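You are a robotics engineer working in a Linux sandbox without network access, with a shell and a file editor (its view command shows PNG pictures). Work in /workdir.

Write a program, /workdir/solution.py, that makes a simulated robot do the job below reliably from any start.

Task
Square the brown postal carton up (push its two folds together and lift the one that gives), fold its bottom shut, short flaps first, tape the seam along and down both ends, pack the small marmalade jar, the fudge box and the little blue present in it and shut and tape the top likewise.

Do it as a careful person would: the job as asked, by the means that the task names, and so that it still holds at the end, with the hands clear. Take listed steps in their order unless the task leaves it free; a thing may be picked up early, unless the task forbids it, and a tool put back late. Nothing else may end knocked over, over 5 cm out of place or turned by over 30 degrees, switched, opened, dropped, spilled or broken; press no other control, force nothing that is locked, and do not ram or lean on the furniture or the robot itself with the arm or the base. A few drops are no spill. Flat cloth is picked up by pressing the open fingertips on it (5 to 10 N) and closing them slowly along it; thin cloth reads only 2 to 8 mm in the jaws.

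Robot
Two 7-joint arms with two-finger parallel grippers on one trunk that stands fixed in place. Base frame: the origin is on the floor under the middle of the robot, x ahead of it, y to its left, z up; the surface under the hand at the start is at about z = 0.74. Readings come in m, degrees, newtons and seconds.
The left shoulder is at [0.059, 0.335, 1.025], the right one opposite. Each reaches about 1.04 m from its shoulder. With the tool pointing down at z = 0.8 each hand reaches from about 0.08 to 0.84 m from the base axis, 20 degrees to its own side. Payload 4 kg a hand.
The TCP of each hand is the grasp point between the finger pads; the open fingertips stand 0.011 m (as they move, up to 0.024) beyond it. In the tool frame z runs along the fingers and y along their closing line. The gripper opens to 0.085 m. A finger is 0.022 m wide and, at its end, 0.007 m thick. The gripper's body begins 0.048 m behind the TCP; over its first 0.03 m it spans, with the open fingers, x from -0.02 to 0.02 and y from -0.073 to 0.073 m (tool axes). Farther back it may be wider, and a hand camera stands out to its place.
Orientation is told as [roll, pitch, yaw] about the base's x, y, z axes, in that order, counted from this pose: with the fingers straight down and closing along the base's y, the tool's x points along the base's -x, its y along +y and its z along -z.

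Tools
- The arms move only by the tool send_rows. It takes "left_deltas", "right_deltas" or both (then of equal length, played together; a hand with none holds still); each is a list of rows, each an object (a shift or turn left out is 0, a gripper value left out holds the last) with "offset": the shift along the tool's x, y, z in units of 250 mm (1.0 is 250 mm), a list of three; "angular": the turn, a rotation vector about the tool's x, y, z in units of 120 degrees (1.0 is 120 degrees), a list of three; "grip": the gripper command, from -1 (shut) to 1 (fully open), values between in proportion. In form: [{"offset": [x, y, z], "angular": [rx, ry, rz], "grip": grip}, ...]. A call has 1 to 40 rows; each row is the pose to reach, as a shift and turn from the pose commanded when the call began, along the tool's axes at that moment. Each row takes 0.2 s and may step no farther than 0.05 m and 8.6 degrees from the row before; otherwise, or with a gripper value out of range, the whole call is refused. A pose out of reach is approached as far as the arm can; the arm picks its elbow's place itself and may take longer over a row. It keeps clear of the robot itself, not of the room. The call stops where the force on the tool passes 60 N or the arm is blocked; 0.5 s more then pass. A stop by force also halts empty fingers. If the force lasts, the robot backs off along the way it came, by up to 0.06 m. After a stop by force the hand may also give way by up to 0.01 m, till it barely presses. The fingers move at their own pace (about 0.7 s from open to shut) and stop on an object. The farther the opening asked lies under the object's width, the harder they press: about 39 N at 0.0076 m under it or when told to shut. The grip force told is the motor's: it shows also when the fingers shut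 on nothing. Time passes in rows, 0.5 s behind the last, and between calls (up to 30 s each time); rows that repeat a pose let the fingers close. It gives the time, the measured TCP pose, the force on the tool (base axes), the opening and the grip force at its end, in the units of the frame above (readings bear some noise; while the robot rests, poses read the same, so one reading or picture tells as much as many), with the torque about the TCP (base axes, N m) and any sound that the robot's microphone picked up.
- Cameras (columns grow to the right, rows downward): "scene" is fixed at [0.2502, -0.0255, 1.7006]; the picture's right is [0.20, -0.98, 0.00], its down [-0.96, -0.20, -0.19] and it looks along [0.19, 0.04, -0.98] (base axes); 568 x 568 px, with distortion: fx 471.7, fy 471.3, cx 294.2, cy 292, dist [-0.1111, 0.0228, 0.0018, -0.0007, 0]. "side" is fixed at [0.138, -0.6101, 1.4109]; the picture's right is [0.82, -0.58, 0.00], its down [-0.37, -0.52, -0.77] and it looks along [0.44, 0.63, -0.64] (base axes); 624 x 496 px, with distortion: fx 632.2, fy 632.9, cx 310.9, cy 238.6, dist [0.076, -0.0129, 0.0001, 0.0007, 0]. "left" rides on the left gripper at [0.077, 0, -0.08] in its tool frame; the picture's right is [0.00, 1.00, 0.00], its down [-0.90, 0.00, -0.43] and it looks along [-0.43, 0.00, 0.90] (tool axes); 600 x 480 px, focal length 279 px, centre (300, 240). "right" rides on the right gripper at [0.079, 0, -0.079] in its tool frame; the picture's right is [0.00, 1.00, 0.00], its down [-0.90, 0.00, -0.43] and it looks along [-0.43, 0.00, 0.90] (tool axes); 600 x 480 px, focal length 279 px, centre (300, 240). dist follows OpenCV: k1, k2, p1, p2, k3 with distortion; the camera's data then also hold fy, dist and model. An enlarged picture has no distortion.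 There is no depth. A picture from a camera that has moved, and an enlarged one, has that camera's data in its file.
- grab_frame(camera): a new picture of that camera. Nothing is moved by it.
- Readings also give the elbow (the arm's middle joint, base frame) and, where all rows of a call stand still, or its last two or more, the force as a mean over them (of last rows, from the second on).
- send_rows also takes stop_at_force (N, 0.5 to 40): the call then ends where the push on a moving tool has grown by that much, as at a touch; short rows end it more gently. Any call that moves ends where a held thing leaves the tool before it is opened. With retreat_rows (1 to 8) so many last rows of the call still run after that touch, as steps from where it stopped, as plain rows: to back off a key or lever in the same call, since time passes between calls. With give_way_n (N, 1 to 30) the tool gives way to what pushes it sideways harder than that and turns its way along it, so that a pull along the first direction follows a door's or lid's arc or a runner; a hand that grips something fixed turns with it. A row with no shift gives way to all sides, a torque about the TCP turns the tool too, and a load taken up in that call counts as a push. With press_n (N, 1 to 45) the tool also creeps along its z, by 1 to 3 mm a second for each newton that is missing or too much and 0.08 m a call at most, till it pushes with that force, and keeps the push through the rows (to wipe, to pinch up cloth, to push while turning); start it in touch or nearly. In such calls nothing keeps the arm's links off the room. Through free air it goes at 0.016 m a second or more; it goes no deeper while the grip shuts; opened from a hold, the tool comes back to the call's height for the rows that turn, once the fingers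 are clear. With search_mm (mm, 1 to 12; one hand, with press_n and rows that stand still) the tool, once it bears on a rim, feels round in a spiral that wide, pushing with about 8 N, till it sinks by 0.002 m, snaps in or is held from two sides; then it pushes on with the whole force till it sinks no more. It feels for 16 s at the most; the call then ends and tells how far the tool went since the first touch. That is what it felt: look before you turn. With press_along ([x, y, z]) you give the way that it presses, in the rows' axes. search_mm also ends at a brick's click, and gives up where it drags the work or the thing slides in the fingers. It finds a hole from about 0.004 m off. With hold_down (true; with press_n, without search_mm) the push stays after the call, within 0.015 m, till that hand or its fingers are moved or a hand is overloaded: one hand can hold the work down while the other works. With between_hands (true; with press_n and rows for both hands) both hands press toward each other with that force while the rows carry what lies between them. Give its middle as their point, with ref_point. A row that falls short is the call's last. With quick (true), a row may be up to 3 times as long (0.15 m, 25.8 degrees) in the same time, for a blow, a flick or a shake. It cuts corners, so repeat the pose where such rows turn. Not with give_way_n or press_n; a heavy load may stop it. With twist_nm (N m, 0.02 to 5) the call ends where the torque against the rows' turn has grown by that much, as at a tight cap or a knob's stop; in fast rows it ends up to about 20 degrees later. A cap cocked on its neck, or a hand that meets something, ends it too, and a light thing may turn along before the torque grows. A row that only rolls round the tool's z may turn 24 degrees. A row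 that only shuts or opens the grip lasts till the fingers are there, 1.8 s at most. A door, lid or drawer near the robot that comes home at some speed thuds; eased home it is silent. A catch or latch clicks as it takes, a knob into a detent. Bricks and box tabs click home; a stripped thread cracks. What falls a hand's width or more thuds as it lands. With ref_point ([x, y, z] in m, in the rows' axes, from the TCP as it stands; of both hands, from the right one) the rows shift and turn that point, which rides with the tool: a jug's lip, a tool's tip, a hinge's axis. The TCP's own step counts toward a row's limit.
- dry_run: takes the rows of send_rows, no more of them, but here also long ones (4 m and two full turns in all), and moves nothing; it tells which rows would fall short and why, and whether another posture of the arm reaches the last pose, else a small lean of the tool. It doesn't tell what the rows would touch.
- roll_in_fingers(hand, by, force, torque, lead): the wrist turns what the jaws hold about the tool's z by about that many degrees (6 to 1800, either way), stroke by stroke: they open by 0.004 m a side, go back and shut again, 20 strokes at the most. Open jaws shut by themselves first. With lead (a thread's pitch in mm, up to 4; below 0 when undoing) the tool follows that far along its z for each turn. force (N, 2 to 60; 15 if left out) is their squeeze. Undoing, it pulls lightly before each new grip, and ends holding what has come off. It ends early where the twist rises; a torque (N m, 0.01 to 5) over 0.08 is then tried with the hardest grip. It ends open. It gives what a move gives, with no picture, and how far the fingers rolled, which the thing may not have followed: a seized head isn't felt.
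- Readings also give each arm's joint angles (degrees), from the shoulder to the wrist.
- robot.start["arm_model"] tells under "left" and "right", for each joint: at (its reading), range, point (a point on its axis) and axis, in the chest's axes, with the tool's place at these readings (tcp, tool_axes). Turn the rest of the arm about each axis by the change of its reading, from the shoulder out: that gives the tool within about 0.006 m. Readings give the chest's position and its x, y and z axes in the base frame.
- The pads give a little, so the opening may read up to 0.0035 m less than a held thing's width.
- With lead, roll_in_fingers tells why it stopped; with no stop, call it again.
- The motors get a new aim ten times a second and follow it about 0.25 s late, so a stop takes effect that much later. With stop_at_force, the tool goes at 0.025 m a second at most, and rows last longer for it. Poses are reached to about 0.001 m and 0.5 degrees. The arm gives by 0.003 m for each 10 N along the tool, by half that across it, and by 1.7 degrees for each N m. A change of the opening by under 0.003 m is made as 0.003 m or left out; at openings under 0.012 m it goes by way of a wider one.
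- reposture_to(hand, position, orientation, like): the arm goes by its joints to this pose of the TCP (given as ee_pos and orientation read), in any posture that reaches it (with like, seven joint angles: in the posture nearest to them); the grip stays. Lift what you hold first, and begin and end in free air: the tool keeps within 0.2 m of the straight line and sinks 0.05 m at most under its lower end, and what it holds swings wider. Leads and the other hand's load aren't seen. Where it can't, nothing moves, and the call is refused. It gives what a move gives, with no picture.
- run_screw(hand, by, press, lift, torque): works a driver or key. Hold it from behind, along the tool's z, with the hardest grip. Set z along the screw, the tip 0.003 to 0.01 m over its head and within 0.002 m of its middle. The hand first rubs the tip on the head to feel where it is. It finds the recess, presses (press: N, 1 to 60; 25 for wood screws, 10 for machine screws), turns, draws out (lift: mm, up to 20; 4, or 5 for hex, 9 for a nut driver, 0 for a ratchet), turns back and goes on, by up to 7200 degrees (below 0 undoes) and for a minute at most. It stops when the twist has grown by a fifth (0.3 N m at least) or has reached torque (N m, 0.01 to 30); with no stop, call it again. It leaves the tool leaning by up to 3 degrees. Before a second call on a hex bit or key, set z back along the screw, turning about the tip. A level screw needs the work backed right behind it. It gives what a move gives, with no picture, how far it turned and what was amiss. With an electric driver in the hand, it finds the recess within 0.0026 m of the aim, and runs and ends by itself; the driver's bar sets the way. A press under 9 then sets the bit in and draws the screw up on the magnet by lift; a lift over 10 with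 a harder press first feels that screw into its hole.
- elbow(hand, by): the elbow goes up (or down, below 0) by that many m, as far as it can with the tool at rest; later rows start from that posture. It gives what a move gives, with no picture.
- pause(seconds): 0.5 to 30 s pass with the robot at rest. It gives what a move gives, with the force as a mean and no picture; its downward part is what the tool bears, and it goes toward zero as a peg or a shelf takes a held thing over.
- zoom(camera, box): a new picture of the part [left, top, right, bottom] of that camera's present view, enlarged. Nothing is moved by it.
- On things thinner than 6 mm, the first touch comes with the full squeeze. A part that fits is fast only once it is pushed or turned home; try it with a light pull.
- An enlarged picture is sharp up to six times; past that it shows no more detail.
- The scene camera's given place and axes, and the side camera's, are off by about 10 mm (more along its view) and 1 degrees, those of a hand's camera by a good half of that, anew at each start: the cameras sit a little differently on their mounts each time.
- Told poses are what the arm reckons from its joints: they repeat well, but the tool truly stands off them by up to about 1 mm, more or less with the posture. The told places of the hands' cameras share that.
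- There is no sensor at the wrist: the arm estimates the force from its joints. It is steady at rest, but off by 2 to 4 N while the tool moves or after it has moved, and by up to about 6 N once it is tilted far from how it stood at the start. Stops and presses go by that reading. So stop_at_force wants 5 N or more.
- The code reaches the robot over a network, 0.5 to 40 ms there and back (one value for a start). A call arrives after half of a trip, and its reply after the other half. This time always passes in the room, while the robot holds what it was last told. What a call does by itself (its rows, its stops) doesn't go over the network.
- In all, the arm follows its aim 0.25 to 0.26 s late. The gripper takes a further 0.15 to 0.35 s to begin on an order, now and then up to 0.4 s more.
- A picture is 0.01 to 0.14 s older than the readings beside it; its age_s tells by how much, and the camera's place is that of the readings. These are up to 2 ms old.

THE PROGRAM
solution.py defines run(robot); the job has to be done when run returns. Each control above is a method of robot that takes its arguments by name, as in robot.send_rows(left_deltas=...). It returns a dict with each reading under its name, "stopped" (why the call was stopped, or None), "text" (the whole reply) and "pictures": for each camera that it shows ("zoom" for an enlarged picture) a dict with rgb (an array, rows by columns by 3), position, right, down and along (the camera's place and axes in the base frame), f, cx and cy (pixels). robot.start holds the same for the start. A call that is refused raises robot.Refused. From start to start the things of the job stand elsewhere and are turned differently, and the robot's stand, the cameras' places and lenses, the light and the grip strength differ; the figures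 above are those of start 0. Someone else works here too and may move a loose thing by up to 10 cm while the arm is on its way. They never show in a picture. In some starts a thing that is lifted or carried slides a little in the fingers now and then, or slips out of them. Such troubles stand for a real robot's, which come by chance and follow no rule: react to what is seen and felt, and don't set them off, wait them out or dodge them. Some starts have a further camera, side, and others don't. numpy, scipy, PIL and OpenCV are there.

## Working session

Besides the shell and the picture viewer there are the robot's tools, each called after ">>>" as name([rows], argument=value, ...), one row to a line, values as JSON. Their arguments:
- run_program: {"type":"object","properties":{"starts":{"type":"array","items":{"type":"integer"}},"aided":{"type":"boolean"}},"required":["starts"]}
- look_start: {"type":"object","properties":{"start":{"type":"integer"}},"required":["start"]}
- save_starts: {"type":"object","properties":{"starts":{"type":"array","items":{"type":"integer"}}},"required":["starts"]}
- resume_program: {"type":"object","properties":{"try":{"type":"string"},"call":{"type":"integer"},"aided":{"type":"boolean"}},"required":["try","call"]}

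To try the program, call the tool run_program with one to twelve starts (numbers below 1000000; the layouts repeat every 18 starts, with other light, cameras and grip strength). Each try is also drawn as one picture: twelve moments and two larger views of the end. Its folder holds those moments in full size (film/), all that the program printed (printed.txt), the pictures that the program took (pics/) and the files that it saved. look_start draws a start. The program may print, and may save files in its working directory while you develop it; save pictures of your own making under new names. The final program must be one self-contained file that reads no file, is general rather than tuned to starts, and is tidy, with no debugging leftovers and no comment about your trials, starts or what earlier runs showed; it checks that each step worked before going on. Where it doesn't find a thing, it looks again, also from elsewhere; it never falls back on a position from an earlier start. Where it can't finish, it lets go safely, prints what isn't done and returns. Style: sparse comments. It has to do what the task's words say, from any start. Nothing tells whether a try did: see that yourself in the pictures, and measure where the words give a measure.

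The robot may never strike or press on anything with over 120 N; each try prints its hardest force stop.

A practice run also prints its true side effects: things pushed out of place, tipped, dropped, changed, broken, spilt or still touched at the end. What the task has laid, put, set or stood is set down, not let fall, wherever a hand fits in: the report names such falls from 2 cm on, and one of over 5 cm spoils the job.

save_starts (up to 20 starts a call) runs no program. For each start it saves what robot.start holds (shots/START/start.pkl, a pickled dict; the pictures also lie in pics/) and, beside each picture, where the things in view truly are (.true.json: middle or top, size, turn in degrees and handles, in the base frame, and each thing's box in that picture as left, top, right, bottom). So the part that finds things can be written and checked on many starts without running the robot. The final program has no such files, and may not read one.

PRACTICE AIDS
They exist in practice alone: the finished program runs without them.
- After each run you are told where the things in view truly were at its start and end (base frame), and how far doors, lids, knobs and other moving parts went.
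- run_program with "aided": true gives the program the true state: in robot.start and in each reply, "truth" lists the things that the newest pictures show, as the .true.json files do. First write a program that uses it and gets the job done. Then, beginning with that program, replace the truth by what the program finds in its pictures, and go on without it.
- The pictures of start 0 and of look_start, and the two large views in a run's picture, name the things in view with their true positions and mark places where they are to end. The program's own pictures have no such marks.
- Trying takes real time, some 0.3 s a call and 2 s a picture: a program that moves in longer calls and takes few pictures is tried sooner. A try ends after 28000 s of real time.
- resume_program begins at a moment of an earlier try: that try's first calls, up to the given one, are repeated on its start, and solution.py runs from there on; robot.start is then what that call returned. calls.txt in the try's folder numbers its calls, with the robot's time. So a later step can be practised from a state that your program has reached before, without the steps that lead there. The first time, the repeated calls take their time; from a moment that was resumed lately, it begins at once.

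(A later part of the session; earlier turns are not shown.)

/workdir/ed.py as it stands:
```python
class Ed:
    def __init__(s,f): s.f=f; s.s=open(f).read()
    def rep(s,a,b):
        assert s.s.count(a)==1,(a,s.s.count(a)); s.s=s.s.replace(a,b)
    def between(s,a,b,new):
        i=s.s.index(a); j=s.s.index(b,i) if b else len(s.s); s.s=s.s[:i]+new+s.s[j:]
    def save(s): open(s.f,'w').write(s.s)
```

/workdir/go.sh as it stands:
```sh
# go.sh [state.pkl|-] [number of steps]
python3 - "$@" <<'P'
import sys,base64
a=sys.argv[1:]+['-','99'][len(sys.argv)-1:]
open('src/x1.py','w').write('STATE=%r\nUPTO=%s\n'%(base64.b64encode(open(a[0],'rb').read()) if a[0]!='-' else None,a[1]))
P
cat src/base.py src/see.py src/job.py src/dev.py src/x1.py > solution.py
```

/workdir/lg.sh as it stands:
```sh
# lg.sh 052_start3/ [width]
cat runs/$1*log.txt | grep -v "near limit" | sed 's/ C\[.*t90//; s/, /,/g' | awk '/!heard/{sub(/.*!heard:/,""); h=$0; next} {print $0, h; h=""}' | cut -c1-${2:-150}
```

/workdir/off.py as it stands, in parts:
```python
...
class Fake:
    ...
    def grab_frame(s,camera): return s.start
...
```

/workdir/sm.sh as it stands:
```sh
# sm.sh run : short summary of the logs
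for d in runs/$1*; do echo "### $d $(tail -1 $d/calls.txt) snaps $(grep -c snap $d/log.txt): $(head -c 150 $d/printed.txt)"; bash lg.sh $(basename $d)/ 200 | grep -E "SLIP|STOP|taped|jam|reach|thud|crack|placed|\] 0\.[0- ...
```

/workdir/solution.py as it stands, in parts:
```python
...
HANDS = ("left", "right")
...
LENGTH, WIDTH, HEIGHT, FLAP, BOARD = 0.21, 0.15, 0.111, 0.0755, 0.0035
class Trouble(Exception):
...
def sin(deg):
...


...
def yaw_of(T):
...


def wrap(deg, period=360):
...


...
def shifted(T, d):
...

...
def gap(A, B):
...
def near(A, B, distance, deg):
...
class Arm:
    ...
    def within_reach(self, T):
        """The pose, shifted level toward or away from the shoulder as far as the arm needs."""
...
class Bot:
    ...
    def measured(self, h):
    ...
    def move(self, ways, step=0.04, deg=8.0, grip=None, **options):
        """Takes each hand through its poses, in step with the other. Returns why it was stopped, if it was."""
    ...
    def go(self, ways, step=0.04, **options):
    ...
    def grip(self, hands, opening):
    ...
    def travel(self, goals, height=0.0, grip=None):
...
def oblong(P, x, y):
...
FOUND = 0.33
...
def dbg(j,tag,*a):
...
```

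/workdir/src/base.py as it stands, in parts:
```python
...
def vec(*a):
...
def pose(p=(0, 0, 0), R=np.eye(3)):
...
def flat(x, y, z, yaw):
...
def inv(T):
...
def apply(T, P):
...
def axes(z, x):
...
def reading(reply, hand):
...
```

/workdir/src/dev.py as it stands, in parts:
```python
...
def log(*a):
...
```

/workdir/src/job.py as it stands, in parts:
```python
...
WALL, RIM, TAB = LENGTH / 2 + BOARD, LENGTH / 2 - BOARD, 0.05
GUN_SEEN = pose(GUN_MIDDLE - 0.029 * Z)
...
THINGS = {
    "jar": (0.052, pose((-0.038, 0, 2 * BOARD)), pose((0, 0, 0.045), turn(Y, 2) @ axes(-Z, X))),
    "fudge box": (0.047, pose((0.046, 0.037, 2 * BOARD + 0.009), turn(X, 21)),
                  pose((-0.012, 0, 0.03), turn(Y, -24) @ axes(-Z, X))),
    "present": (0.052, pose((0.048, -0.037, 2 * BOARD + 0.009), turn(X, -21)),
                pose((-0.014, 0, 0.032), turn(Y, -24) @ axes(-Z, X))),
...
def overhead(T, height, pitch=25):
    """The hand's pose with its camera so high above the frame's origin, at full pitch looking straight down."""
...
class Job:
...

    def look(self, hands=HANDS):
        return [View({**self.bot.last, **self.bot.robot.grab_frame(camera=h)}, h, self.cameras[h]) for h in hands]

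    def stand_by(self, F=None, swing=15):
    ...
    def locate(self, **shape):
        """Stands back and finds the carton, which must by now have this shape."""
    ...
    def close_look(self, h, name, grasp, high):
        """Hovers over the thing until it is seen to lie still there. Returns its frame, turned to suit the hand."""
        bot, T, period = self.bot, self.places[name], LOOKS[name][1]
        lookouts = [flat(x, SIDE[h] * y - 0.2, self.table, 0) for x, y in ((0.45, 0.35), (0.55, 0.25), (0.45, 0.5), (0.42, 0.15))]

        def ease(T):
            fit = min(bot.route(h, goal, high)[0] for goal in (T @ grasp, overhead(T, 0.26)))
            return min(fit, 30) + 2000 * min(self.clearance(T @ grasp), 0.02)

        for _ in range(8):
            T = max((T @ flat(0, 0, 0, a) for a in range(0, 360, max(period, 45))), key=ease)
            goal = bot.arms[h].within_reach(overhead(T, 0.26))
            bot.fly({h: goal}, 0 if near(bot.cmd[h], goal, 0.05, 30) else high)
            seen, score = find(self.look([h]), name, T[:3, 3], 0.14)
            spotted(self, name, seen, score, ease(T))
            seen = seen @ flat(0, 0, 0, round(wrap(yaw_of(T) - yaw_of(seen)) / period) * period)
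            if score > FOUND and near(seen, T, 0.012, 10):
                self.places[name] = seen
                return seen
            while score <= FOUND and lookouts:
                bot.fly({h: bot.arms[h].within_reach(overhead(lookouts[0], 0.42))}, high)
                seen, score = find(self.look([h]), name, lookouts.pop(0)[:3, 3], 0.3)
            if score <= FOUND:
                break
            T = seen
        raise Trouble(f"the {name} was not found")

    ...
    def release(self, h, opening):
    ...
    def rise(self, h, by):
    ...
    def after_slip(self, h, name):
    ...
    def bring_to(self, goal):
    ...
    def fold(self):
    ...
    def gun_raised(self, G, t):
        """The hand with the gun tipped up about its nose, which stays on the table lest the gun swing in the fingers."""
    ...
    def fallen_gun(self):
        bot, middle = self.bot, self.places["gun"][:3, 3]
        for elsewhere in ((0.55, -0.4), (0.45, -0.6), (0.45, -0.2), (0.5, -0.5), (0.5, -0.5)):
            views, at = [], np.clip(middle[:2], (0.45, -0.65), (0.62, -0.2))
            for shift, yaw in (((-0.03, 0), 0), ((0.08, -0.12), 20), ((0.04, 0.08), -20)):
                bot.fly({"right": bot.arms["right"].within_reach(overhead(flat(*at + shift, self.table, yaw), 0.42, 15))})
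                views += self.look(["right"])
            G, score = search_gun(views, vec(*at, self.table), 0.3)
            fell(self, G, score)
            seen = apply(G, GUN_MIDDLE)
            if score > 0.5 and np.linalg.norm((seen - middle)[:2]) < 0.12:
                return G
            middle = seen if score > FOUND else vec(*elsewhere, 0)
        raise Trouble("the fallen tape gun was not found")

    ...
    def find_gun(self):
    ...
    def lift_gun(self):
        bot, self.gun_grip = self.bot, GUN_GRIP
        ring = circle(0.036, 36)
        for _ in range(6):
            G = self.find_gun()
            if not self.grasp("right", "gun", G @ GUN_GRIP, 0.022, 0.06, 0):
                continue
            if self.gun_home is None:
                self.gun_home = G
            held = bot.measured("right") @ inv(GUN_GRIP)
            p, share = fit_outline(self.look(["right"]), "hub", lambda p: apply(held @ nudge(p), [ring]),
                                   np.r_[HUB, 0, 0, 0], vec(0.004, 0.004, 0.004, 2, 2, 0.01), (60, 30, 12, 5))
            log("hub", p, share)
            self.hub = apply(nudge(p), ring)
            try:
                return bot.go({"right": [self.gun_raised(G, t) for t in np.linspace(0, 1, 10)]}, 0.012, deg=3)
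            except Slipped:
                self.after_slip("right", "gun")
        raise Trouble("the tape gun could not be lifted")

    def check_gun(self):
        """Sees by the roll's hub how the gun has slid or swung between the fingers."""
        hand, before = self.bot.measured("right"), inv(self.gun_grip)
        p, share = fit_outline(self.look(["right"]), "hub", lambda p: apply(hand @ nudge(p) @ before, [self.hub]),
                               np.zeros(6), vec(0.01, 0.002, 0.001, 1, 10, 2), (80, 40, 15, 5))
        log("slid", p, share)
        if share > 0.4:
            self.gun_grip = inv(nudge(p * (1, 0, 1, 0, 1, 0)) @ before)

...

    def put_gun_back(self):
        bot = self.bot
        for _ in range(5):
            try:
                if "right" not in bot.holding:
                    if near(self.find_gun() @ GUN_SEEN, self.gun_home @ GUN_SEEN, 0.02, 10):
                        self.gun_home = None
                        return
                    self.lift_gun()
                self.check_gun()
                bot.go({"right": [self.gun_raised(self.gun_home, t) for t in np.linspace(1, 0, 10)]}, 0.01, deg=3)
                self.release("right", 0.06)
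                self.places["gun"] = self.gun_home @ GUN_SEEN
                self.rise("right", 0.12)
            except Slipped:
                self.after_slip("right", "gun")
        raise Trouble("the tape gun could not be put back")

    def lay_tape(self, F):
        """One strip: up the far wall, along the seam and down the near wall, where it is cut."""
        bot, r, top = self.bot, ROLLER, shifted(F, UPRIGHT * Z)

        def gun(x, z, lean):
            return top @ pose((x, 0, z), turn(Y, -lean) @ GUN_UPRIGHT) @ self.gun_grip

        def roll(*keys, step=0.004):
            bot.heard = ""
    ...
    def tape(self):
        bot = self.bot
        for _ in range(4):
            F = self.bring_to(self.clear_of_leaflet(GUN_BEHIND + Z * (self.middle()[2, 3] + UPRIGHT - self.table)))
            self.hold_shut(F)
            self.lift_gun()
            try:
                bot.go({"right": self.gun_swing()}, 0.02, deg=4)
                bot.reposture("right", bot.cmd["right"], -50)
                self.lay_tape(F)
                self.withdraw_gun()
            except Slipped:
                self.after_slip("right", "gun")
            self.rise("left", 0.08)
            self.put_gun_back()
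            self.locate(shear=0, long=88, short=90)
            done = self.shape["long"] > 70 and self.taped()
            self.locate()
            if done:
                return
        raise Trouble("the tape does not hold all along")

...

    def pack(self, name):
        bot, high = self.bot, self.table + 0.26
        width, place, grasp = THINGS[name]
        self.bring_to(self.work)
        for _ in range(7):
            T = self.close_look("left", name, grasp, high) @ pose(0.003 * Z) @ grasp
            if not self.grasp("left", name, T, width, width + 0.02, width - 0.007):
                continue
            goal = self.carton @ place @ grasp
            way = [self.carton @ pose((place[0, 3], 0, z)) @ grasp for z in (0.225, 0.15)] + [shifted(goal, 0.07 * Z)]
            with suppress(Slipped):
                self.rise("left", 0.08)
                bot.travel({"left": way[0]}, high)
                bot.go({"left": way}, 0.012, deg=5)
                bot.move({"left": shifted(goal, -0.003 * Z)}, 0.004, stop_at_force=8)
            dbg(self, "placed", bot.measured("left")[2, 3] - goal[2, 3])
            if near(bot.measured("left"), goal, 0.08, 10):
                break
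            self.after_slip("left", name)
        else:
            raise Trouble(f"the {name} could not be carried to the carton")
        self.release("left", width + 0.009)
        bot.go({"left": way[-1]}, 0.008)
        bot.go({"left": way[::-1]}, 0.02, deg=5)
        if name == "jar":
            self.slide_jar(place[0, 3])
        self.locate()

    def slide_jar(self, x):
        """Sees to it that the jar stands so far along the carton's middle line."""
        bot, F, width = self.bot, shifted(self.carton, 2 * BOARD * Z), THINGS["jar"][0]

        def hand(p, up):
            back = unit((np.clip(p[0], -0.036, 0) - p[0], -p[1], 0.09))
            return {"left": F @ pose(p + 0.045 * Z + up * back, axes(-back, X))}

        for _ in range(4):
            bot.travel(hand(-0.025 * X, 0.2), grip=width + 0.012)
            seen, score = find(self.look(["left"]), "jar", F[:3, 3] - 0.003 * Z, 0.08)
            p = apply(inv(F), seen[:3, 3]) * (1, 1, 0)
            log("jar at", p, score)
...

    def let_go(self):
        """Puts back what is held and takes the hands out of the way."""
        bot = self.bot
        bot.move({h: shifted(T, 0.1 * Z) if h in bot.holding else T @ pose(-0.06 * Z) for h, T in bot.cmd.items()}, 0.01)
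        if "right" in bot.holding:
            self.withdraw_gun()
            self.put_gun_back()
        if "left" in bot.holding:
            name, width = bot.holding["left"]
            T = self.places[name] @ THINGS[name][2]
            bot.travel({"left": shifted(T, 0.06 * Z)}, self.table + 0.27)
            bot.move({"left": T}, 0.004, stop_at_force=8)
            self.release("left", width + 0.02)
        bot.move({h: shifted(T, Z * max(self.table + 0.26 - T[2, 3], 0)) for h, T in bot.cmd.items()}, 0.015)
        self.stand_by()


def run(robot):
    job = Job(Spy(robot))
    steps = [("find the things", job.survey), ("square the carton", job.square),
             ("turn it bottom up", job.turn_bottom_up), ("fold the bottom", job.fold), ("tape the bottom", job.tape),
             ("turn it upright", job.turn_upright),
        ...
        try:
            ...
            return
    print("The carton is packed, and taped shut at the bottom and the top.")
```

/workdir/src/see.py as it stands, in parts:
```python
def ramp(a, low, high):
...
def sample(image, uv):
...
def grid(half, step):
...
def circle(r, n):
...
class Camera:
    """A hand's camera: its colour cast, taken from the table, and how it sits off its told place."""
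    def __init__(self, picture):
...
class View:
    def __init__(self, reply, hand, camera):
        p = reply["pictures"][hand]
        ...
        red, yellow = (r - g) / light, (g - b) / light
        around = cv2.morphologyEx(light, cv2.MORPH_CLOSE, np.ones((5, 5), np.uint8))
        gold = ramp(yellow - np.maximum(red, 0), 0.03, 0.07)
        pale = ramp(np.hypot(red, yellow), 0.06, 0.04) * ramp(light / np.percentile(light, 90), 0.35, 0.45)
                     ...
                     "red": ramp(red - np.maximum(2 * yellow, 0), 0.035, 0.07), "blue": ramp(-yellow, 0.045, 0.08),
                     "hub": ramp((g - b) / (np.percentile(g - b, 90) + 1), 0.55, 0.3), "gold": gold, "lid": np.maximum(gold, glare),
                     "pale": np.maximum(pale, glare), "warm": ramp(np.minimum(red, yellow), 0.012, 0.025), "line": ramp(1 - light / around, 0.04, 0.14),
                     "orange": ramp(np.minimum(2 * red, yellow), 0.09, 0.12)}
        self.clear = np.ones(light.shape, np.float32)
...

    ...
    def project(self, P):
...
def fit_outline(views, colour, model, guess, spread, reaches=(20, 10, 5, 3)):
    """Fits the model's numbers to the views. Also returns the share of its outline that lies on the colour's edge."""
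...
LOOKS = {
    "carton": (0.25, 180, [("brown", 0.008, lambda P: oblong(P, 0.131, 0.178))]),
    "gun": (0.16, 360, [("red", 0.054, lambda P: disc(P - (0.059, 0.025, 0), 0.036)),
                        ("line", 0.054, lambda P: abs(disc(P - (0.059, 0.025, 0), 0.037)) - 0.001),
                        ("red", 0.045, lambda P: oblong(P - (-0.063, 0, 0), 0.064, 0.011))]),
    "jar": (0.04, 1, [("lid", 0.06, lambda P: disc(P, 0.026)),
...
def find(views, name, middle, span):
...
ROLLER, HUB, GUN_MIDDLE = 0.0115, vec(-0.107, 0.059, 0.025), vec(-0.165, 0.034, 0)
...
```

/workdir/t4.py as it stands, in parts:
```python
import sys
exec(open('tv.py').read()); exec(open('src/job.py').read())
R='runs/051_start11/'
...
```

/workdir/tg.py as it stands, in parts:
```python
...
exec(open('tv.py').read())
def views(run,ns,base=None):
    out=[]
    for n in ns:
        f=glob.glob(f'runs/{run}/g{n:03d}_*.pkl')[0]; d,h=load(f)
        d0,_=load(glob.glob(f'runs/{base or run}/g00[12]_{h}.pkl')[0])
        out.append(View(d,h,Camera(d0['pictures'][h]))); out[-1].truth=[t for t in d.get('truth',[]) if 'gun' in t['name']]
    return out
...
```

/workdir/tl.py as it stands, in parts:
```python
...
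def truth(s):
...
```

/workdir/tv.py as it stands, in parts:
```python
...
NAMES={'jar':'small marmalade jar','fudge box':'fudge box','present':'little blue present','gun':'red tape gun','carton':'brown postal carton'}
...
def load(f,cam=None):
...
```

View /workdir/v/a.jpg

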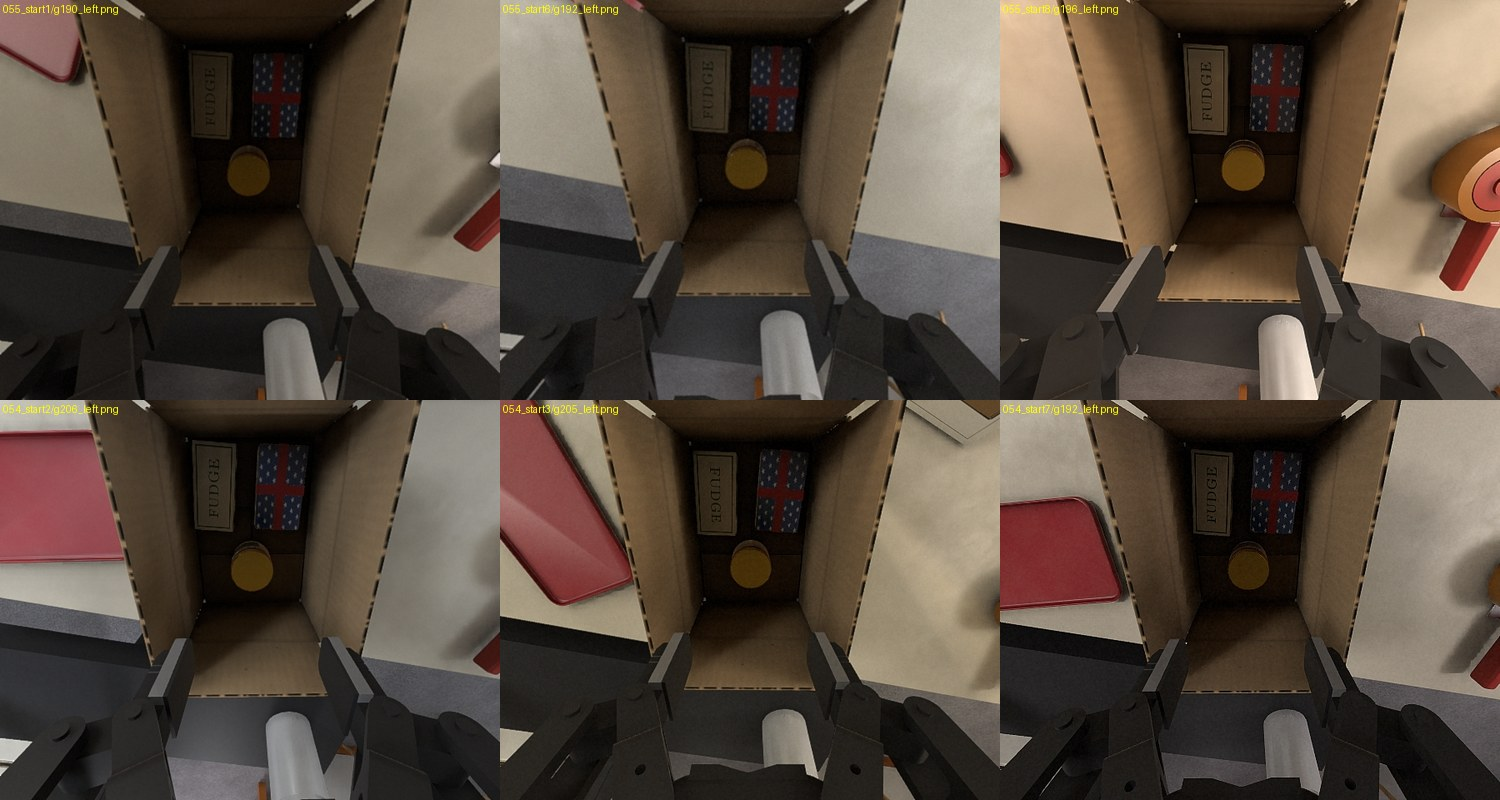

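```bash
cd /workdir && cat > th.py <<'P'
from tg import *
def held(run):
    out=[]
    for f in sorted(glob.glob(f'runs/{run}/g*_right.pkl')):
        d=pickle.load(open(f,'rb'))
        if .018<d['right_opening']<.028: out.append(int(f.split('/g')[-1][:3]))
    return out
if __name__=='__main__':
    rows=[]
    for run,k in (('055_start1',0),('055_start8',0),('055_start5',4)):
        ns=held(run); print(ns); V=views(run,[ns[k],ns[k+1],ns[k+3]])
        rows.append(np.hstack([cv2.resize(np.clip(v.rgb,0,255)[...,::-1].astype(np.uint8),(360,288)) for v in V]+[cv2.resize(np.dstack([(255*v.maps['hub']*(.5+.5*v.clear)).astype(np.uint8)]*3),(360,288)) for v in V[:2]]))
    cv2.imwrite('v/hub.jpg',np.vstack(rows))
P
python3 th.py
```

```text
[67, 73, 87, 97, 230, 236, 250, 260]
[65, 71, 82, 92, 236, 242, 253, 263]
[65, 71, 83, 93, 225, 231, 243, 253]
```

View /workdir/v/hub.jpg

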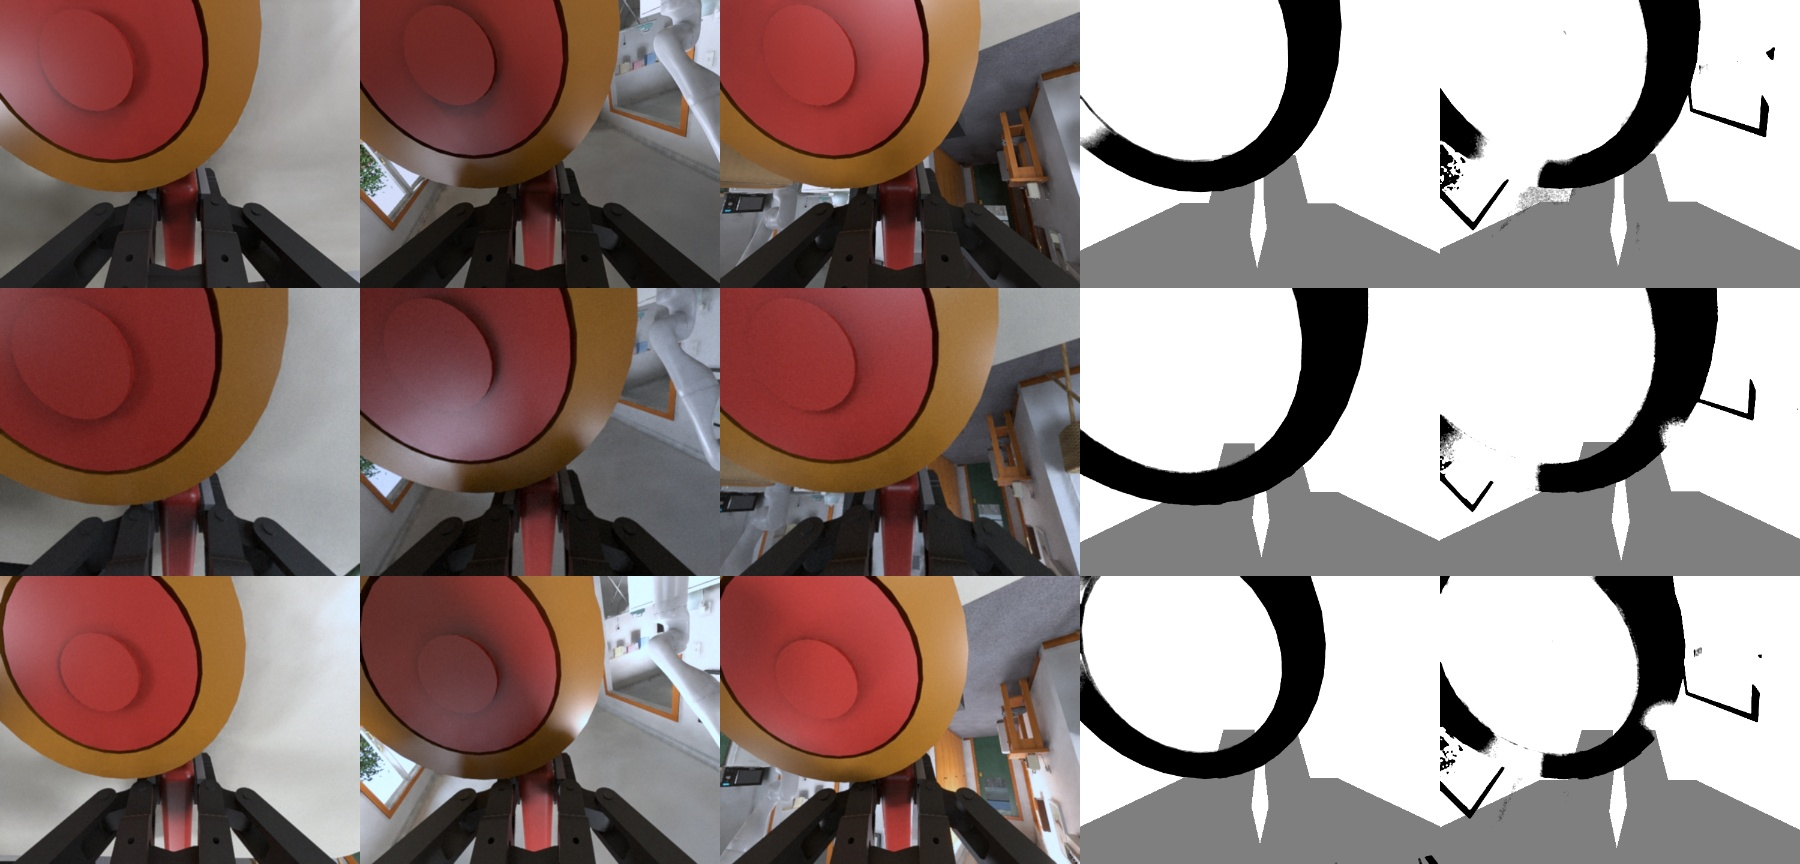

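```bash
cd /workdir && python3 - <<'P'
from ed import Ed
e=Ed('src/see.py')
e.rep('''        around = cv2.morphologyEx(light, cv2.MORPH_CLOSE, np.ones((5, 5), np.uint8))
''','''        thin, wide = (light / cv2.morphologyEx(light, cv2.MORPH_CLOSE, np.ones((k, k), np.uint8)) for k in (5, 17))
''')
e.rep('''"hub": ramp((g - b) / (np.percentile(g - b, 90) + 1), 0.55, 0.3)''','''"groove": ramp(wide, 0.72, 0.58)''')
e.rep('''ramp(1 - light / around, 0.04, 0.14)''','''ramp(thin, 0.96, 0.86)''')
e.save()
s=open('src/job.py').read().replace('"hub", lambda','"groove", lambda'); open('src/job.py','w').write(s)
P
cat > th2.py <<'P'
from th import *
GUN_GRIP = pose((-0.178, 0.034, 0.004), axes(-Z, X))
def nudge(p): return pose(p[:3], Rot.from_rotvec(p[3:], degrees=True).as_matrix())
E=[]
for run in sys.argv[1:]:
    ns=held(run); V=views(run,ns); s=''
    for k,(n,v) in enumerate(zip(ns,V)):
        d=pickle.load(open(f'runs/{run}/g{n:03d}_right.pkl','rb')); hand=reading(d,'right'); t=v.truth[0]
        c,h=apply(inv(hand),[t['centre'],t['handles'][0]]); ang=-np.degrees(np.arctan2((c-h)[2],(c-h)[0]))
        if k%4==0:
            ring=circle(.036,36); held_=hand@inv(GUN_GRIP)
            p,sh=fit_outline([v],'groove',lambda p:apply(held_@nudge(p),[ring]),np.r_[HUB,0,0,0],vec(.004,.004,.004,2,2,.01),(60,30,12,5))
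            hub=apply(nudge(p),ring); a0,c0=ang,c; s+=' | hub %s %.2f:'%((p[:3]*1000).round().astype(int),sh); continue
        p,sh=fit_outline([v],'groove',lambda p:apply(hand@nudge(p)@inv(GUN_GRIP),[hub]),np.zeros(6),vec(.005,.002,.001,1,4,2),(80,40,15,5))
        e=(apply(nudge(p),c0)-c)*1000; E.append([p[4]-ang+a0,e[0],e[2]])
        s+=' %.1f/%.1f(%.2f)'%(p[4],ang-a0,sh)
    print(run[-7:],s)
print(np.std(E,0),np.abs(E).max(0))
P
python3 th2.py 055_start1 055_start5 055_start6 055_start8 054_start2 054_start7
```

```text
_start1  | hub [-101   60   27] 1.00: -1.4/-1.7(1.00) 1.1/0.9(1.00) -1.2/-1.8(1.00) | hub [-102   60   26] 1.00: -0.5/-0.7(1.00) -0.0/-0.3(1.00) -1.2/-1.0(1.00)
_start5  | hub [-113   62   21] 1.00: 0.3/0.4(1.00) 0.7/0.8(1.00) 2.5/2.8(1.00) | hub [-113   62   21] 1.00: 0.5/1.0(1.00) 0.8/1.0(1.00) 2.4/2.1(1.00)
_start6  | hub [-106   60   26] 1.00: 0.1/0.5(1.00) 0.5/1.1(1.00) -1.0/-0.5(1.00) | hub [-105   60   25] 1.00: 0.3/0.1(1.00) 0.9/1.2(1.00) 0.4/-0.0(1.00)
_start8  | hub [-103   60   38] 1.00: -3.9/1.6(0.95) -3.6/1.7(1.00) -3.0/1.1(1.00) | hub [-104   60   38] 1.00: 0.2/0.5(1.00) 0.3/0.5(1.00) 1.3/1.2(1.00)
_start2  | hub [-115   63   12] 1.00: 0.6/0.7(1.00) 1.8/1.9(1.00) 2.0/2.4(1.00) | hub [-115   63   12] 1.00: 0.8/1.0(1.00) 2.1/2.2(1.00) 2.9/2.7(1.00)
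_start7  | hub [-106   63   24] 1.00: -1.8/-1.8(1.00) -0.7/-0.7(1.00) -3.2/-2.9(1.00) | hub [-105   62   24] 1.00: -0.0/-0.0(1.00) 0.9/1.1(1.00) -0.2/0.1(1.00)
[1.38995691 1.32661915 0.7511091 ] [5.49005568 5.53398537 1.79666817]
```

```bash
cd /workdir; grep -h "^hub\|^survey" runs/055_start8/log.txt runs/054_start2/log.txt; python3 - <<'P'
import sys; sys.argv=['x']
from th import *
GUN_GRIP = pose((-0.178, 0.034, 0.004), axes(-Z, X))
def nudge(p): return pose(p[:3], Rot.from_rotvec(p[3:], degrees=True).as_matrix())
run='055_start8'; ns=held(run); V=views(run,ns)
for k,(n,v) in enumerate(zip(ns,V)):
    d=pickle.load(open(f'runs/{run}/g{n:03d}_right.pkl','rb')); hand=reading(d,'right'); t=v.truth[0]
    c,h=apply(inv(hand),[t['centre'],t['handles'][0]])
    ring=circle(.036,36); held_=hand@inv(GUN_GRIP)
    p,sh=fit_outline([v],'groove',lambda p:apply(held_@nudge(p),[ring]),np.r_[HUB,0,0,0],vec(.004,.004,.004,2,2,.01),(60,30,12,5))
    p2,sh2=fit_outline([v],'groove',lambda p:apply(held_@nudge(p),[ring]),np.r_[HUB,0,0,0],vec(.02,.02,.02,.01,.01,.01),(60,30,12,5,5))
    print(n,(c*1000).round(1),(h*1000).round(1),(p[:3]*1000).round(1),p[3:5].round(1),(p2[:3]*1000).round(1),round(sh2,2),v.f,d['pictures']['right'].get('age_s'))
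P
```

```text
survey 0.954 [0.3701, -0.1488, 0.7398, 4.6157, 0.0091, -0.001, 0.0135, -0.044, -0.1314, -0.81, 0.0029, -0.0024, 0.014, -0.5094, 0.0112, -0.6452]
hub [-0.108, 0.0571, 0.0249, -0.9822, -2.4427, 0.0] 0.9846
hub [-0.1084, 0.0574, 0.0246, -0.5051, -2.7456, 0.0] 0.9848
survey 0.9477 [0.4442, -0.2745, 0.7385, 20.9144, -0.0056, 0.0021, 0.007, 0.1623, 0.6209, 0.956, 0.0065, -0.0018, -0.0167, -0.2889, 0.062, 0.3434]
hub [-0.106, 0.0566, 0.0264, -2.0841, -1.3762, 0.0] 0.7846
hub [-0.1061, 0.0566, 0.0261, -2.8012, -1.0523, 0.0] 0.8182
65 [ 36.3 -17.2   4. ] [-56.5  -0.5   3.8] [-103.1   59.6   38.3] [ 0.4 -0.6] [-103.    59.7   38.3] 1.0 279.0 0.027
71 [ 39.2 -16.9   9.8] [-54.6   0.6  12.3] [-104.2   60.1   32.7] [ 0.1 -1.8] [-103.8   60.    32.2] 1.0 279.0 0.044
82 [ 38.7 -16.6   9.2] [-54.8   1.4  11.8] [-103.8   60.4   33. ] [ 0.2 -1.7] [-103.5   60.3   32.6] 1.0 279.0 0.027
92 [ 38.2 -17.2   9.9] [-56.1  -0.4  11.6] [-103.8   59.9   33.3] [ 0.4 -1.3] [-103.5   60.    33.1] 1.0 279.0 0.029
236 [ 36.4 -17.4   4.2] [-57.2  -0.5   4. ] [-103.5   59.9   38.1] [ 0.3 -0.6] [-103.4   60.    38. ] 1.0 279.0 0.019
242 [ 37.4 -17.2   5.2] [-56.5  -0.    5.8] [-105.3   60.2   37.3] [ 0.2 -0.9] [-105.1   60.2   37.1] 1.0 279.0 0.043
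253 [ 36.5 -17.1   4.5] [-57.2   1.1   5.1] [-105.5   60.8   37.5] [-0.1 -1. ] [-105.3   60.7   37.1] 1.0 279.0 0.049
263 [ 36.3 -16.4   3.7] [-57.7   0.4   5.5] [-105.3   59.8   38.8] [ 0.5 -1. ] [-105.1   59.9   38.7] 1.0 279.0 0.031
```

```bash
cd /workdir && python3 - <<'P'
from ed import Ed
e=Ed('tg.py')
e.rep('''out.append(View(d,h,Camera(d0['pictures'][h])));''','''cam=Camera(d0['pictures'][h]); st=max(glob.glob(f'runs/{base or run}/state*.pkl'),key=lambda f:int(f.split('state')[1][:-4])); cam.__dict__.update(pickle.load(open(st,'rb'))[1]['cams'][h])
        out.append(View(d,h,cam));''')
e.save()
e=Ed('th2.py')
e.rep("vec(.005,.002,.001,1,4,2),(80,40,15,5))","vec(.01,.003,.01,2,8,3),(80,40,15,5,3))")
e.rep("(60,30,12,5))","(60,30,12,5,3))")
e.save()
P
python3 th2.py 055_start1 055_start5 055_start6 055_start8 054_start2 054_start7
```

```text
_start1  | hub [-105   56   26] 1.00: -1.4/-1.7(1.00) 1.1/0.9(1.00) -1.4/-1.8(1.00) | hub [-107   56   25] 1.00: -0.7/-0.7(1.00) 0.1/-0.3(1.00) -1.4/-1.0(1.00)
_start5  | hub [-106   58   26] 1.00: 0.4/0.4(1.00) 1.0/0.8(1.00) 2.6/2.8(1.00) | hub [-106   58   26] 1.00: 0.5/1.0(1.00) 0.8/1.0(1.00) 2.5/2.1(1.00)
_start6  | hub [-107   58   27] 1.00: 0.7/0.5(1.00) 1.1/1.1(1.00) -0.8/-0.5(1.00) | hub [-106   59   27] 1.00: 0.8/0.1(1.00) 1.1/1.2(1.00) 0.6/-0.0(1.00)
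_start8  | hub [-108   57   25] 1.00: 1.4/1.6(1.00) 1.3/1.7(1.00) 0.5/1.1(1.00) | hub [-108   57   25] 1.00: 0.5/0.5(1.00) 0.2/0.5(1.00) 0.6/1.2(1.00)
_start2  | hub [-106   56   26] 1.00: 0.5/0.7(1.00) 1.7/1.9(1.00) 2.1/2.4(1.00) | hub [-106   56   26] 1.00: 0.9/1.0(1.00) 2.4/2.2(1.00) 3.0/2.7(1.00)
_start7  | hub [-107   58   26] 1.00: -1.4/-1.8(1.00) -0.4/-0.7(1.00) -3.2/-2.9(1.00) | hub [-105   57   26] 1.00: 0.4/-0.0(1.00) 1.2/1.1(1.00) -0.3/0.1(1.00)
[0.34045432 0.90829833 0.66172196] [0.68987084 3.32930436 2.227808  ]
```

```bash
cd /workdir && python3 - <<'P'
from ed import Ed
e=Ed('src/job.py')
e.rep("vec(0.01, 0.002, 0.001, 1, 10, 2), (80, 40, 15, 5))","vec(0.01, 0.003, 0.01, 2, 8, 3), (80, 40, 15, 5, 3))")
e.rep("(60, 30, 12, 5))","(60, 30, 12, 5, 3))")
e.rep("        if share > 0.4:\n","        if share > 0.7:\n")
e.save()
e=Ed('src/see.py')
e.rep('''"orange": ramp(np.minimum(2 * red, yellow), 0.09, 0.12)}''','''"orange": ramp(np.minimum(2 * red, yellow), 0.09, 0.12), "bright": 0.7 * np.log(g + 8)}''')
e.save()
P
cat > tf.py <<'P'
from tg import *
import re
def tv_(run,n):
    v=views(run,[n])[0]; d=pickle.load(open(glob.glob(f'runs/{run}/g{n:03d}_*.pkl')[0],'rb')); v.T={t['name']:t for t in d['truth']}; return v
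def rep(V,name,mid,span):
    F,s=find(V,name,mid,span); T={}
    for v in V: T.update(v.T)
    if NAMES[name] not in T: return '%.2f(none)'%s
    return '%.2f(%d)'%(s,1000*np.linalg.norm(F[:2,3]-T[NAMES[name]]['centre'][:2]))
if __name__=='__main__':
  for col in ('pale','bright'):
    LOOKS['fudge box'][2][0]=(col,)+LOOKS['fudge box'][2][0][1:]
    for run in '055_start1 055_start5 055_start6 055_start8 054_start2 054_start3 054_start7'.split():
        L=open(f'runs/{run}/log.txt').read()
        n0=int(re.search(r'== square the carton #(\d+)',L)[1]); ns=sorted(int(f.split('/g')[-1][:3]) for f in glob.glob(f'runs/{run}/g*.pkl'))
        s='survey '+rep([tv_(run,n) for n in ns if 2<n<=n0],'fudge box',vec(.45,.15,.74),.3)
        for n,x,y in re.findall(r'#(\d+) spot fudge box \[(.*?), (.*?)\]',L): s+=' spot '+rep([tv_(run,int(n))],'fudge box',vec(float(x),float(y),.74),.14)
        v=tv_(run,int(re.search(r'== fold the top #(\d+)',L)[1])+2)
        s+=' in '+' '.join(rep([v],k,vec(.437,-.175,.744),.08) for k in ('fudge box','present','jar'))
        n=int(re.search(r'== pack the fudge box #(\d+)',L)[1]); v=tv_(run,[k for k in ns if k<n-1][-1])
        s+=' absent '+' '.join(rep([v],k,vec(.437,-.175,.744),.08) for k in ('fudge box','present'))
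        print(col,run[-2:],s)
P
python3 tf.py
```

```text
pale t1 survey 0.49(2) spot 0.72(4) spot 0.46(6) in 0.13(1) 0.36(2) 0.90(3) absent 0.16(338) 0.00(370)
pale t5 survey 0.54(1) spot 0.74(0) spot 0.56(1) in 0.16(81) 0.43(2) 0.90(1) absent 0.17(360) 0.00(487)
pale t6 survey 0.40(2) spot 0.74(4) spot 0.49(4) in 0.25(4) 0.42(4) 0.90(4) absent 0.15(266) 0.00(162)
pale t8 survey 0.56(4) spot 0.69(2) spot 0.50(3) in 0.14(127) 0.38(4) 0.92(2) absent 0.17(370) 0.00(537)
pale t2 survey 0.71(3) spot 0.72(2) spot 0.52(0) in 0.15(80) 0.45(0) 0.91(1) absent 0.16(308) 0.00(447)
pale t3 survey 0.71(2) spot 0.75(1) spot 0.51(0) in 0.23(1) 0.37(0) 0.90(2) absent 0.15(330) 0.00(418)
pale t7 survey 0.72(2) spot 0.73(2) spot 0.56(2) in 0.13(2) 0.55(0) 0.86(1) absent 0.16(365) 0.00(468)
bright t1 survey 0.61(417) spot 0.82(160) spot 0.99(91) in 0.53(0) 0.36(2) 0.90(3) absent 0.26(260) 0.00(370)
bright t5 survey 0.67(386) spot 0.74(139) spot 1.09(0) in 0.61(3) 0.43(2) 0.90(1) absent 0.31(254) 0.00(487)
bright t6 survey 0.63(513) spot 0.81(4) spot 1.02(4) in 0.67(4) 0.42(4) 0.90(4) absent 0.28(207) 0.00(162)
bright t8 survey 0.63(170) spot 0.75(155) spot 1.00(92) in 0.63(4) 0.38(4) 0.92(2) absent 0.38(352) 0.00(537)
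bright t2 survey 0.73(357) spot 0.78(164) spot 0.99(19) in 0.58(2) 0.45(0) 0.91(1) absent 0.29(243) 0.00(447)
bright t3 survey 0.66(325) spot 0.83(1) spot 1.07(1) in 0.67(1) 0.37(0) 0.90(2) absent 0.28(245) 0.00(418)
bright t7 survey 0.74(2) spot 0.81(2) spot 1.07(2) in 0.53(1) 0.55(0) 0.86(1) absent 0.27(305) 0.00(468)
```

```bash
cd /workdir && python3 - <<'P'
from tf import *
for run in '055_start1 055_start5 055_start6 055_start8 054_start2 054_start3 054_start7'.split():
    L=open(f'runs/{run}/log.txt').read()
    v=tv_(run,int(re.search(r'== fold the top #(\d+)',L)[1])+2); F=flat(.437,-.175,.747,12); s=''
    for nm,P in (('fudge',v.T['fudge box']['centre']+vec(0,0,.018)),('blue',v.T['little blue present']['centre']+vec(.022,.018,.018)),('near',apply(F,(-.08,-.04,0))),('mid',apply(F,(-.02,.055,0))),('far',apply(F,(.05,0,0)))):
        c=np.median(sample(v.rgb,v.project(grid(.02 if nm=='fudge' else .007,.001)+P)).reshape(-1,3),0); s+=' %s %s'%(nm,c.round().astype(int))
    print(run[-2:],s,int(np.percentile(v.rgb[...,1],90)))
P
```

```text
t1  fudge [36 30 21] blue [17 18 26] near [15  8  3] mid [7 4 2] far [5 3 2] 123
t5  fudge [67 59 46] blue [31 37 50] near [31 21 10] mid [17 12  5] far [14  9  5] 207
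t6  fudge [50 44 34] blue [29 25 34] near [23 15  7] mid [13  8  4] far [32 16 15] 168
t8  fudge [60 55 46] blue [29 31 42] near [22 14  6] mid [15 10  4] far [13  8  4] 178
t2  fudge [49 43 33] blue [20 24 35] near [21 13  5] mid [12  8  4] far [8 5 3] 137
t3  fudge [46 39 29] blue [19 21 30] near [17 10  4] mid [9 5 2] far [8 4 2] 146
t7  fudge [42 35 26] blue [17 20 31] near [19 11  5] mid [9 5 3] far [5 3 2] 148
```

```bash
cd /workdir && python3 - <<'P'
from ed import Ed
e=Ed('src/see.py')
e.rep(''', "bright": 0.7 * np.log(g + 8)}''','''}
        if shade:
            self.maps["pale"] = ramp(b / np.percentile(g, 90), 0.07, 0.12) * ramp(abs(b / (r + 1) - 0.72), 0.26, 0.2)
            self.maps["blue"] = ramp(-yellow, 0.02, 0.045)''')
e.rep("def __init__(self, reply, hand, camera):","def __init__(self, reply, hand, camera, shade=False):")
e.save()
e=Ed('tg.py'); e.rep("def views(run,ns,base=None):","def views(run,ns,base=None,shade=False):"); e.rep("View(d,h,cam)","View(d,h,cam,shade)"); e.save()
e=Ed('tf.py'); e.rep("def tv_(run,n):\n    v=views(run,[n])","def tv_(run,n,shade=False):\n    v=views(run,[n],shade=shade)"); e.save()
from tf import *
for run in '055_start1 055_start5 055_start6 055_start8 054_start2 054_start3 054_start7'.split():
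        L=open(f'runs/{run}/log.txt').read(); ns=sorted(int(f.split('/g')[-1][:3]) for f in glob.glob(f'runs/{run}/g*.pkl'))
        v=tv_(run,int(re.search(r'== fold the top #(\d+)',L)[1])+2,True)
        s=' in '+' '.join(rep([v],k,vec(.437,-.175,.744),.08) for k in ('fudge box','present','jar'))
        n=int(re.search(r'== pack the fudge box #(\d+)',L)[1]); v=tv_(run,[k for k in ns if k<n-1][-1],True)
        s+=' absent '+' '.join(rep([v],k,vec(.437,-.175,.744),.08) for k in ('fudge box','present'))
        print(run[-2:],s)
P
cat > moved.py <<'P'
import sys,glob,pickle,numpy as np
for run in sorted(sum([glob.glob('runs/%s*'%a) for a in sys.argv[1:]],[])):
    last={}; s=''
    for f in sorted(glob.glob(run+'/g*.pkl')):
        d=pickle.load(open(f,'rb'))
        for t in d.get('truth',[]):
            n=t['name']
            if n.startswith('brown postal carton ') : continue
            if n in last and np.linalg.norm(np.subtract(t['centre'],last[n][0]))>.008 and last[n][1]:
                s+=' %s@%s:%d'%(n.split()[-1],f.split('/g')[-1][:3],1000*np.linalg.norm(np.subtract(t['centre'],last[n][0]))); last[n][1]=False
            last.setdefault(n,[t['centre'],True])
    print(run[5:],s)
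P
python3 moved.py 052 054 055
```

```text
t1  in 0.51(0) 0.60(2) 0.90(3) absent 0.23(400) 0.00(254)
t5  in 0.59(2) 0.65(2) 0.90(1) absent 0.24(394) 0.00(459)
t6  in 0.70(4) 0.65(4) 0.90(4) absent 0.24(340) 0.00(321)
t8  in 0.59(4) 0.71(4) 0.92(2) absent 0.25(497) 0.00(365)
t2  in 0.58(2) 0.68(1) 0.91(1) absent 0.27(368) 0.00(403)
t3  in 0.64(1) 0.64(0) 0.90(2) absent 0.24(366) 0.00(303)
t7  in 0.51(0) 0.74(0) 0.86(1) absent 0.25(414) 0.00(363)
052_start12  carton@027:220 gun@082:617 jar@160:302 box@177:225 present@193:256
052_start3  carton@026:149 gun@080:611 jar@159:254 box@175:249 present@192:345
054_start2  carton@027:157 gun@083:549 jar@164:218 box@185:251 present@203:398
054_start3  carton@026:145 gun@082:612 jar@164:254 box@184:247 present@202:346
054_start7  carton@026:165 gun@072:584 jar@150:242 box@171:299 present@189:444
055_start0 
055_start1  carton@026:151 gun@073:497 jar@150:444 box@170:289 present@187:270
055_start4  carton@025:116 gun@073:306
055_start5  carton@025:178 gun@071:548 jar@146:298 box@166:276 present@182:381
055_start6  carton@027:198 gun@073:570 jar@152:406 box@172:243 present@189:210
055_start8  carton@025:117 gun@071:513 jar@154:405 box@175:378 present@193:465
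```

```bash
cd /workdir && python3 - <<'P'
from ed import Ed
e=Ed('src/job.py')
e.rep('''    def look(self, hands=HANDS):
        return [View({**self.bot.last, **self.bot.robot.grab_frame(camera=h)}, h, self.cameras[h]) for h in hands]
''','''    def look(self, hands=HANDS, shade=False):
        return [View({**self.bot.last, **self.bot.robot.grab_frame(camera=h)}, h, self.cameras[h], shade) for h in hands]
''')
e.rep("if score > 0.5 and np.linalg.norm","if score > 0.42 and np.linalg.norm")
e.rep('''            goal = bot.arms[h].within_reach(overhead(T, 0.26))
''','''            beside = oblong(apply(inv(self.carton), T[:3, 3]), WALL, WIDTH / 2) < 0.08
            goal = bot.arms[h].within_reach(overhead(T, 0.32 if beside else 0.26))
''')
e.between('''    def pack(self, name):''','''    def let_go(self)''','''    def pack(self, name):
        bot, high = self.bot, self.table + 0.26
        width, place, grasp = THINGS[name]
        self.bring_to(self.work)
        for _ in range(7):
            T = self.close_look("left", name, grasp, high) @ pose(0.003 * Z) @ grasp
            if not self.grasp("left", name, T, width, width + 0.02, width - 0.007):
                continue
            goal = self.carton @ place @ grasp
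            way = [self.carton @ pose((place[0, 3], 0, z)) @ grasp for z in (0.225, 0.15)] + [shifted(goal, 0.07 * Z)]
            try:
                self.rise("left", 0.08)
                bot.travel({"left": way[0]}, high)
                bot.go({"left": way}, 0.012, deg=5)
                bot.move({"left": shifted(goal, -0.003 * Z)}, 0.004, stop_at_force=8)
                dbg(self, "placed", bot.measured("left")[2, 3] - goal[2, 3])
                self.release("left", width + 0.009)
                bot.go({"left": way[-1]}, 0.008)
                bot.go({"left": way[::-1]}, 0.02, deg=5)
            except Slipped:
                self.after_slip("left", name)
            if self.settle(name, place[:3, 3] * (1, 1.1, 0)) is not None:
                return self.locate()
        raise Trouble(f"the {name} could not be carried to the carton")

    def settle(self, name, goal):
        """Looks for the thing in the carton and shifts it to this point of the floor. Returns where it is seen last."""
        bot, F = self.bot, shifted(self.carton, 2 * BOARD * Z)
        width, _, grasp = THINGS[name]

        def hand(p):
            p = p + grasp[:3, 3] - 0.015 * Z
            return F @ pose(p, axes((p[0] - np.clip(p[0], -0.036, 0), p[1], -0.1), X)) @ pose(-0.015 * Z)

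        for tries_left in (3, 2, 1, 0):
            bot.travel({"left": F @ pose((-0.025, 0, 0.245), axes(-Z, X))}, self.table + 0.24, grip=width + 0.016)
            seen, score = find(self.look(["left"], shade=True), name, F[:3, 3] - 0.003 * Z, 0.09)
            D = inv(F) @ seen
            p, yaw = D[:3, 3] * (1, 1, 0), wrap(yaw_of(D), LOOKS[name][1])
            log("inside", name, p, yaw, score)
            if score < FOUND or oblong(p, 0.09, 0.06) > 0:
                return None
            if np.all(abs(p - goal) < (0.007 if name == "jar" else 0.015, 0.013, 1)) or abs(yaw) > 30 or not tries_left:
                return p
            A, B = hand(p), hand(goal)
            B = shifted(B, 0.028 * sin(gap(A, B)[1]) * Z)
            bot.go({"left": [A @ pose(-0.18 * Z), A @ pose(-0.06 * Z)]}, 0.015, deg=5)
            if not bot.move({"left": A}, 0.004, stop_at_force=10):
                bot.grip(["left"], width - 0.006)
                bot.move({"left": [shifted(A, 0.003 * Z), shifted(B, 0.003 * Z), shifted(B, -0.002 * Z)]}, 0.003, stop_at_force=15)
                bot.grip(["left"], width + 0.009)
            bot.go({"left": [bot.cmd["left"] @ pose(-back * Z) for back in (0.05, 0.12)]}, 0.01)

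    def fold_top(self):
        # The jar is too tall to stay where a short flap swings in.
        jar = self.settle("jar", -0.011 * X)
        if jar is None or abs(jar[0]) > 0.025:
            raise Trouble("the jar could not be moved out of the flaps' way")
        self.locate()
        self.fold()

''')
e.rep('''            self.put_gun_back()
            self.locate(shear=0''','''            self.put_gun_back()
            self.locate(shear=0''')
e.between('''    def put_gun_back(self):''','''    def lay_tape(''','''    def put_gun_back(self):
        """A gun that has fallen out of reach is left lying, and gun_home stays set."""
        bot = self.bot
        for _ in range(5):
            try:
                if "right" not in bot.holding:
                    if near(self.find_gun() @ GUN_SEEN, self.gun_home @ GUN_SEEN, 0.02, 10):
                        self.gun_home = None
                        return
                    self.lift_gun()
                self.check_gun()
                bot.go({"right": [self.gun_raised(self.gun_home, t) for t in np.linspace(1, 0, 10)]}, 0.01, deg=3)
                self.release("right", 0.06)
                self.places["gun"] = self.gun_home @ GUN_SEEN
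                self.rise("right", 0.12)
            except Slipped:
                self.after_slip("right", "gun")
            except Trouble:
                if "right" in bot.holding:
                    raise
                return self.rise("right", 0.1)

''')
e.rep('''    print("The carton is packed, and taped shut at the bottom and the top.")
''','''    print("The carton is packed, and taped shut at the bottom and the top.")
    if job.gun_home is not None:
        print("Not done: the tape gun is not back in its place.")
''')
e.save()
P
sh go.sh; python3 -c "import ast;ast.parse(open('solution.py').read())"
sed -i 's/SLIP|STOP|taped/SLIP|STOP|fallen|inside|taped/; s/s\/  \*\/ \/g/s\/\\([0-9]\\.[0-9][0-9][0-9]\\)[0-9]*\/\\1\/g; s\/  *\/ \/g/' sm.sh; cat sm.sh
```

```text
# sm.sh run : short summary of the logs
for d in runs/$1*; do echo "### $d $(tail -1 $d/calls.txt) snaps $(grep -c snap $d/log.txt): $(head -c 150 $d/printed.txt)"; bash lg.sh $(basename $d)/ 200 | grep -E "SLIP|STOP|fallen|inside|taped|jam|reach|thud|crack|placed|\] 0\.[0-6][0-9] |spot.*score 0\.[0-3]" | grep -v "force on the tool changed" | sed 's/FL\[.*FR\[[-0-9,]*\]//; s/ *[lrfb][tb]f=[-0-9]*//g; s/,approached as far as the arm can//; s/(1 is at the shoulder)//; s/\([0-9]\.[0-9][0-9][0-9]\)[0-9]*/\1/g; s/  */ /g' | cut -c1-110 | tr '\n' '|'; echo; done
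```

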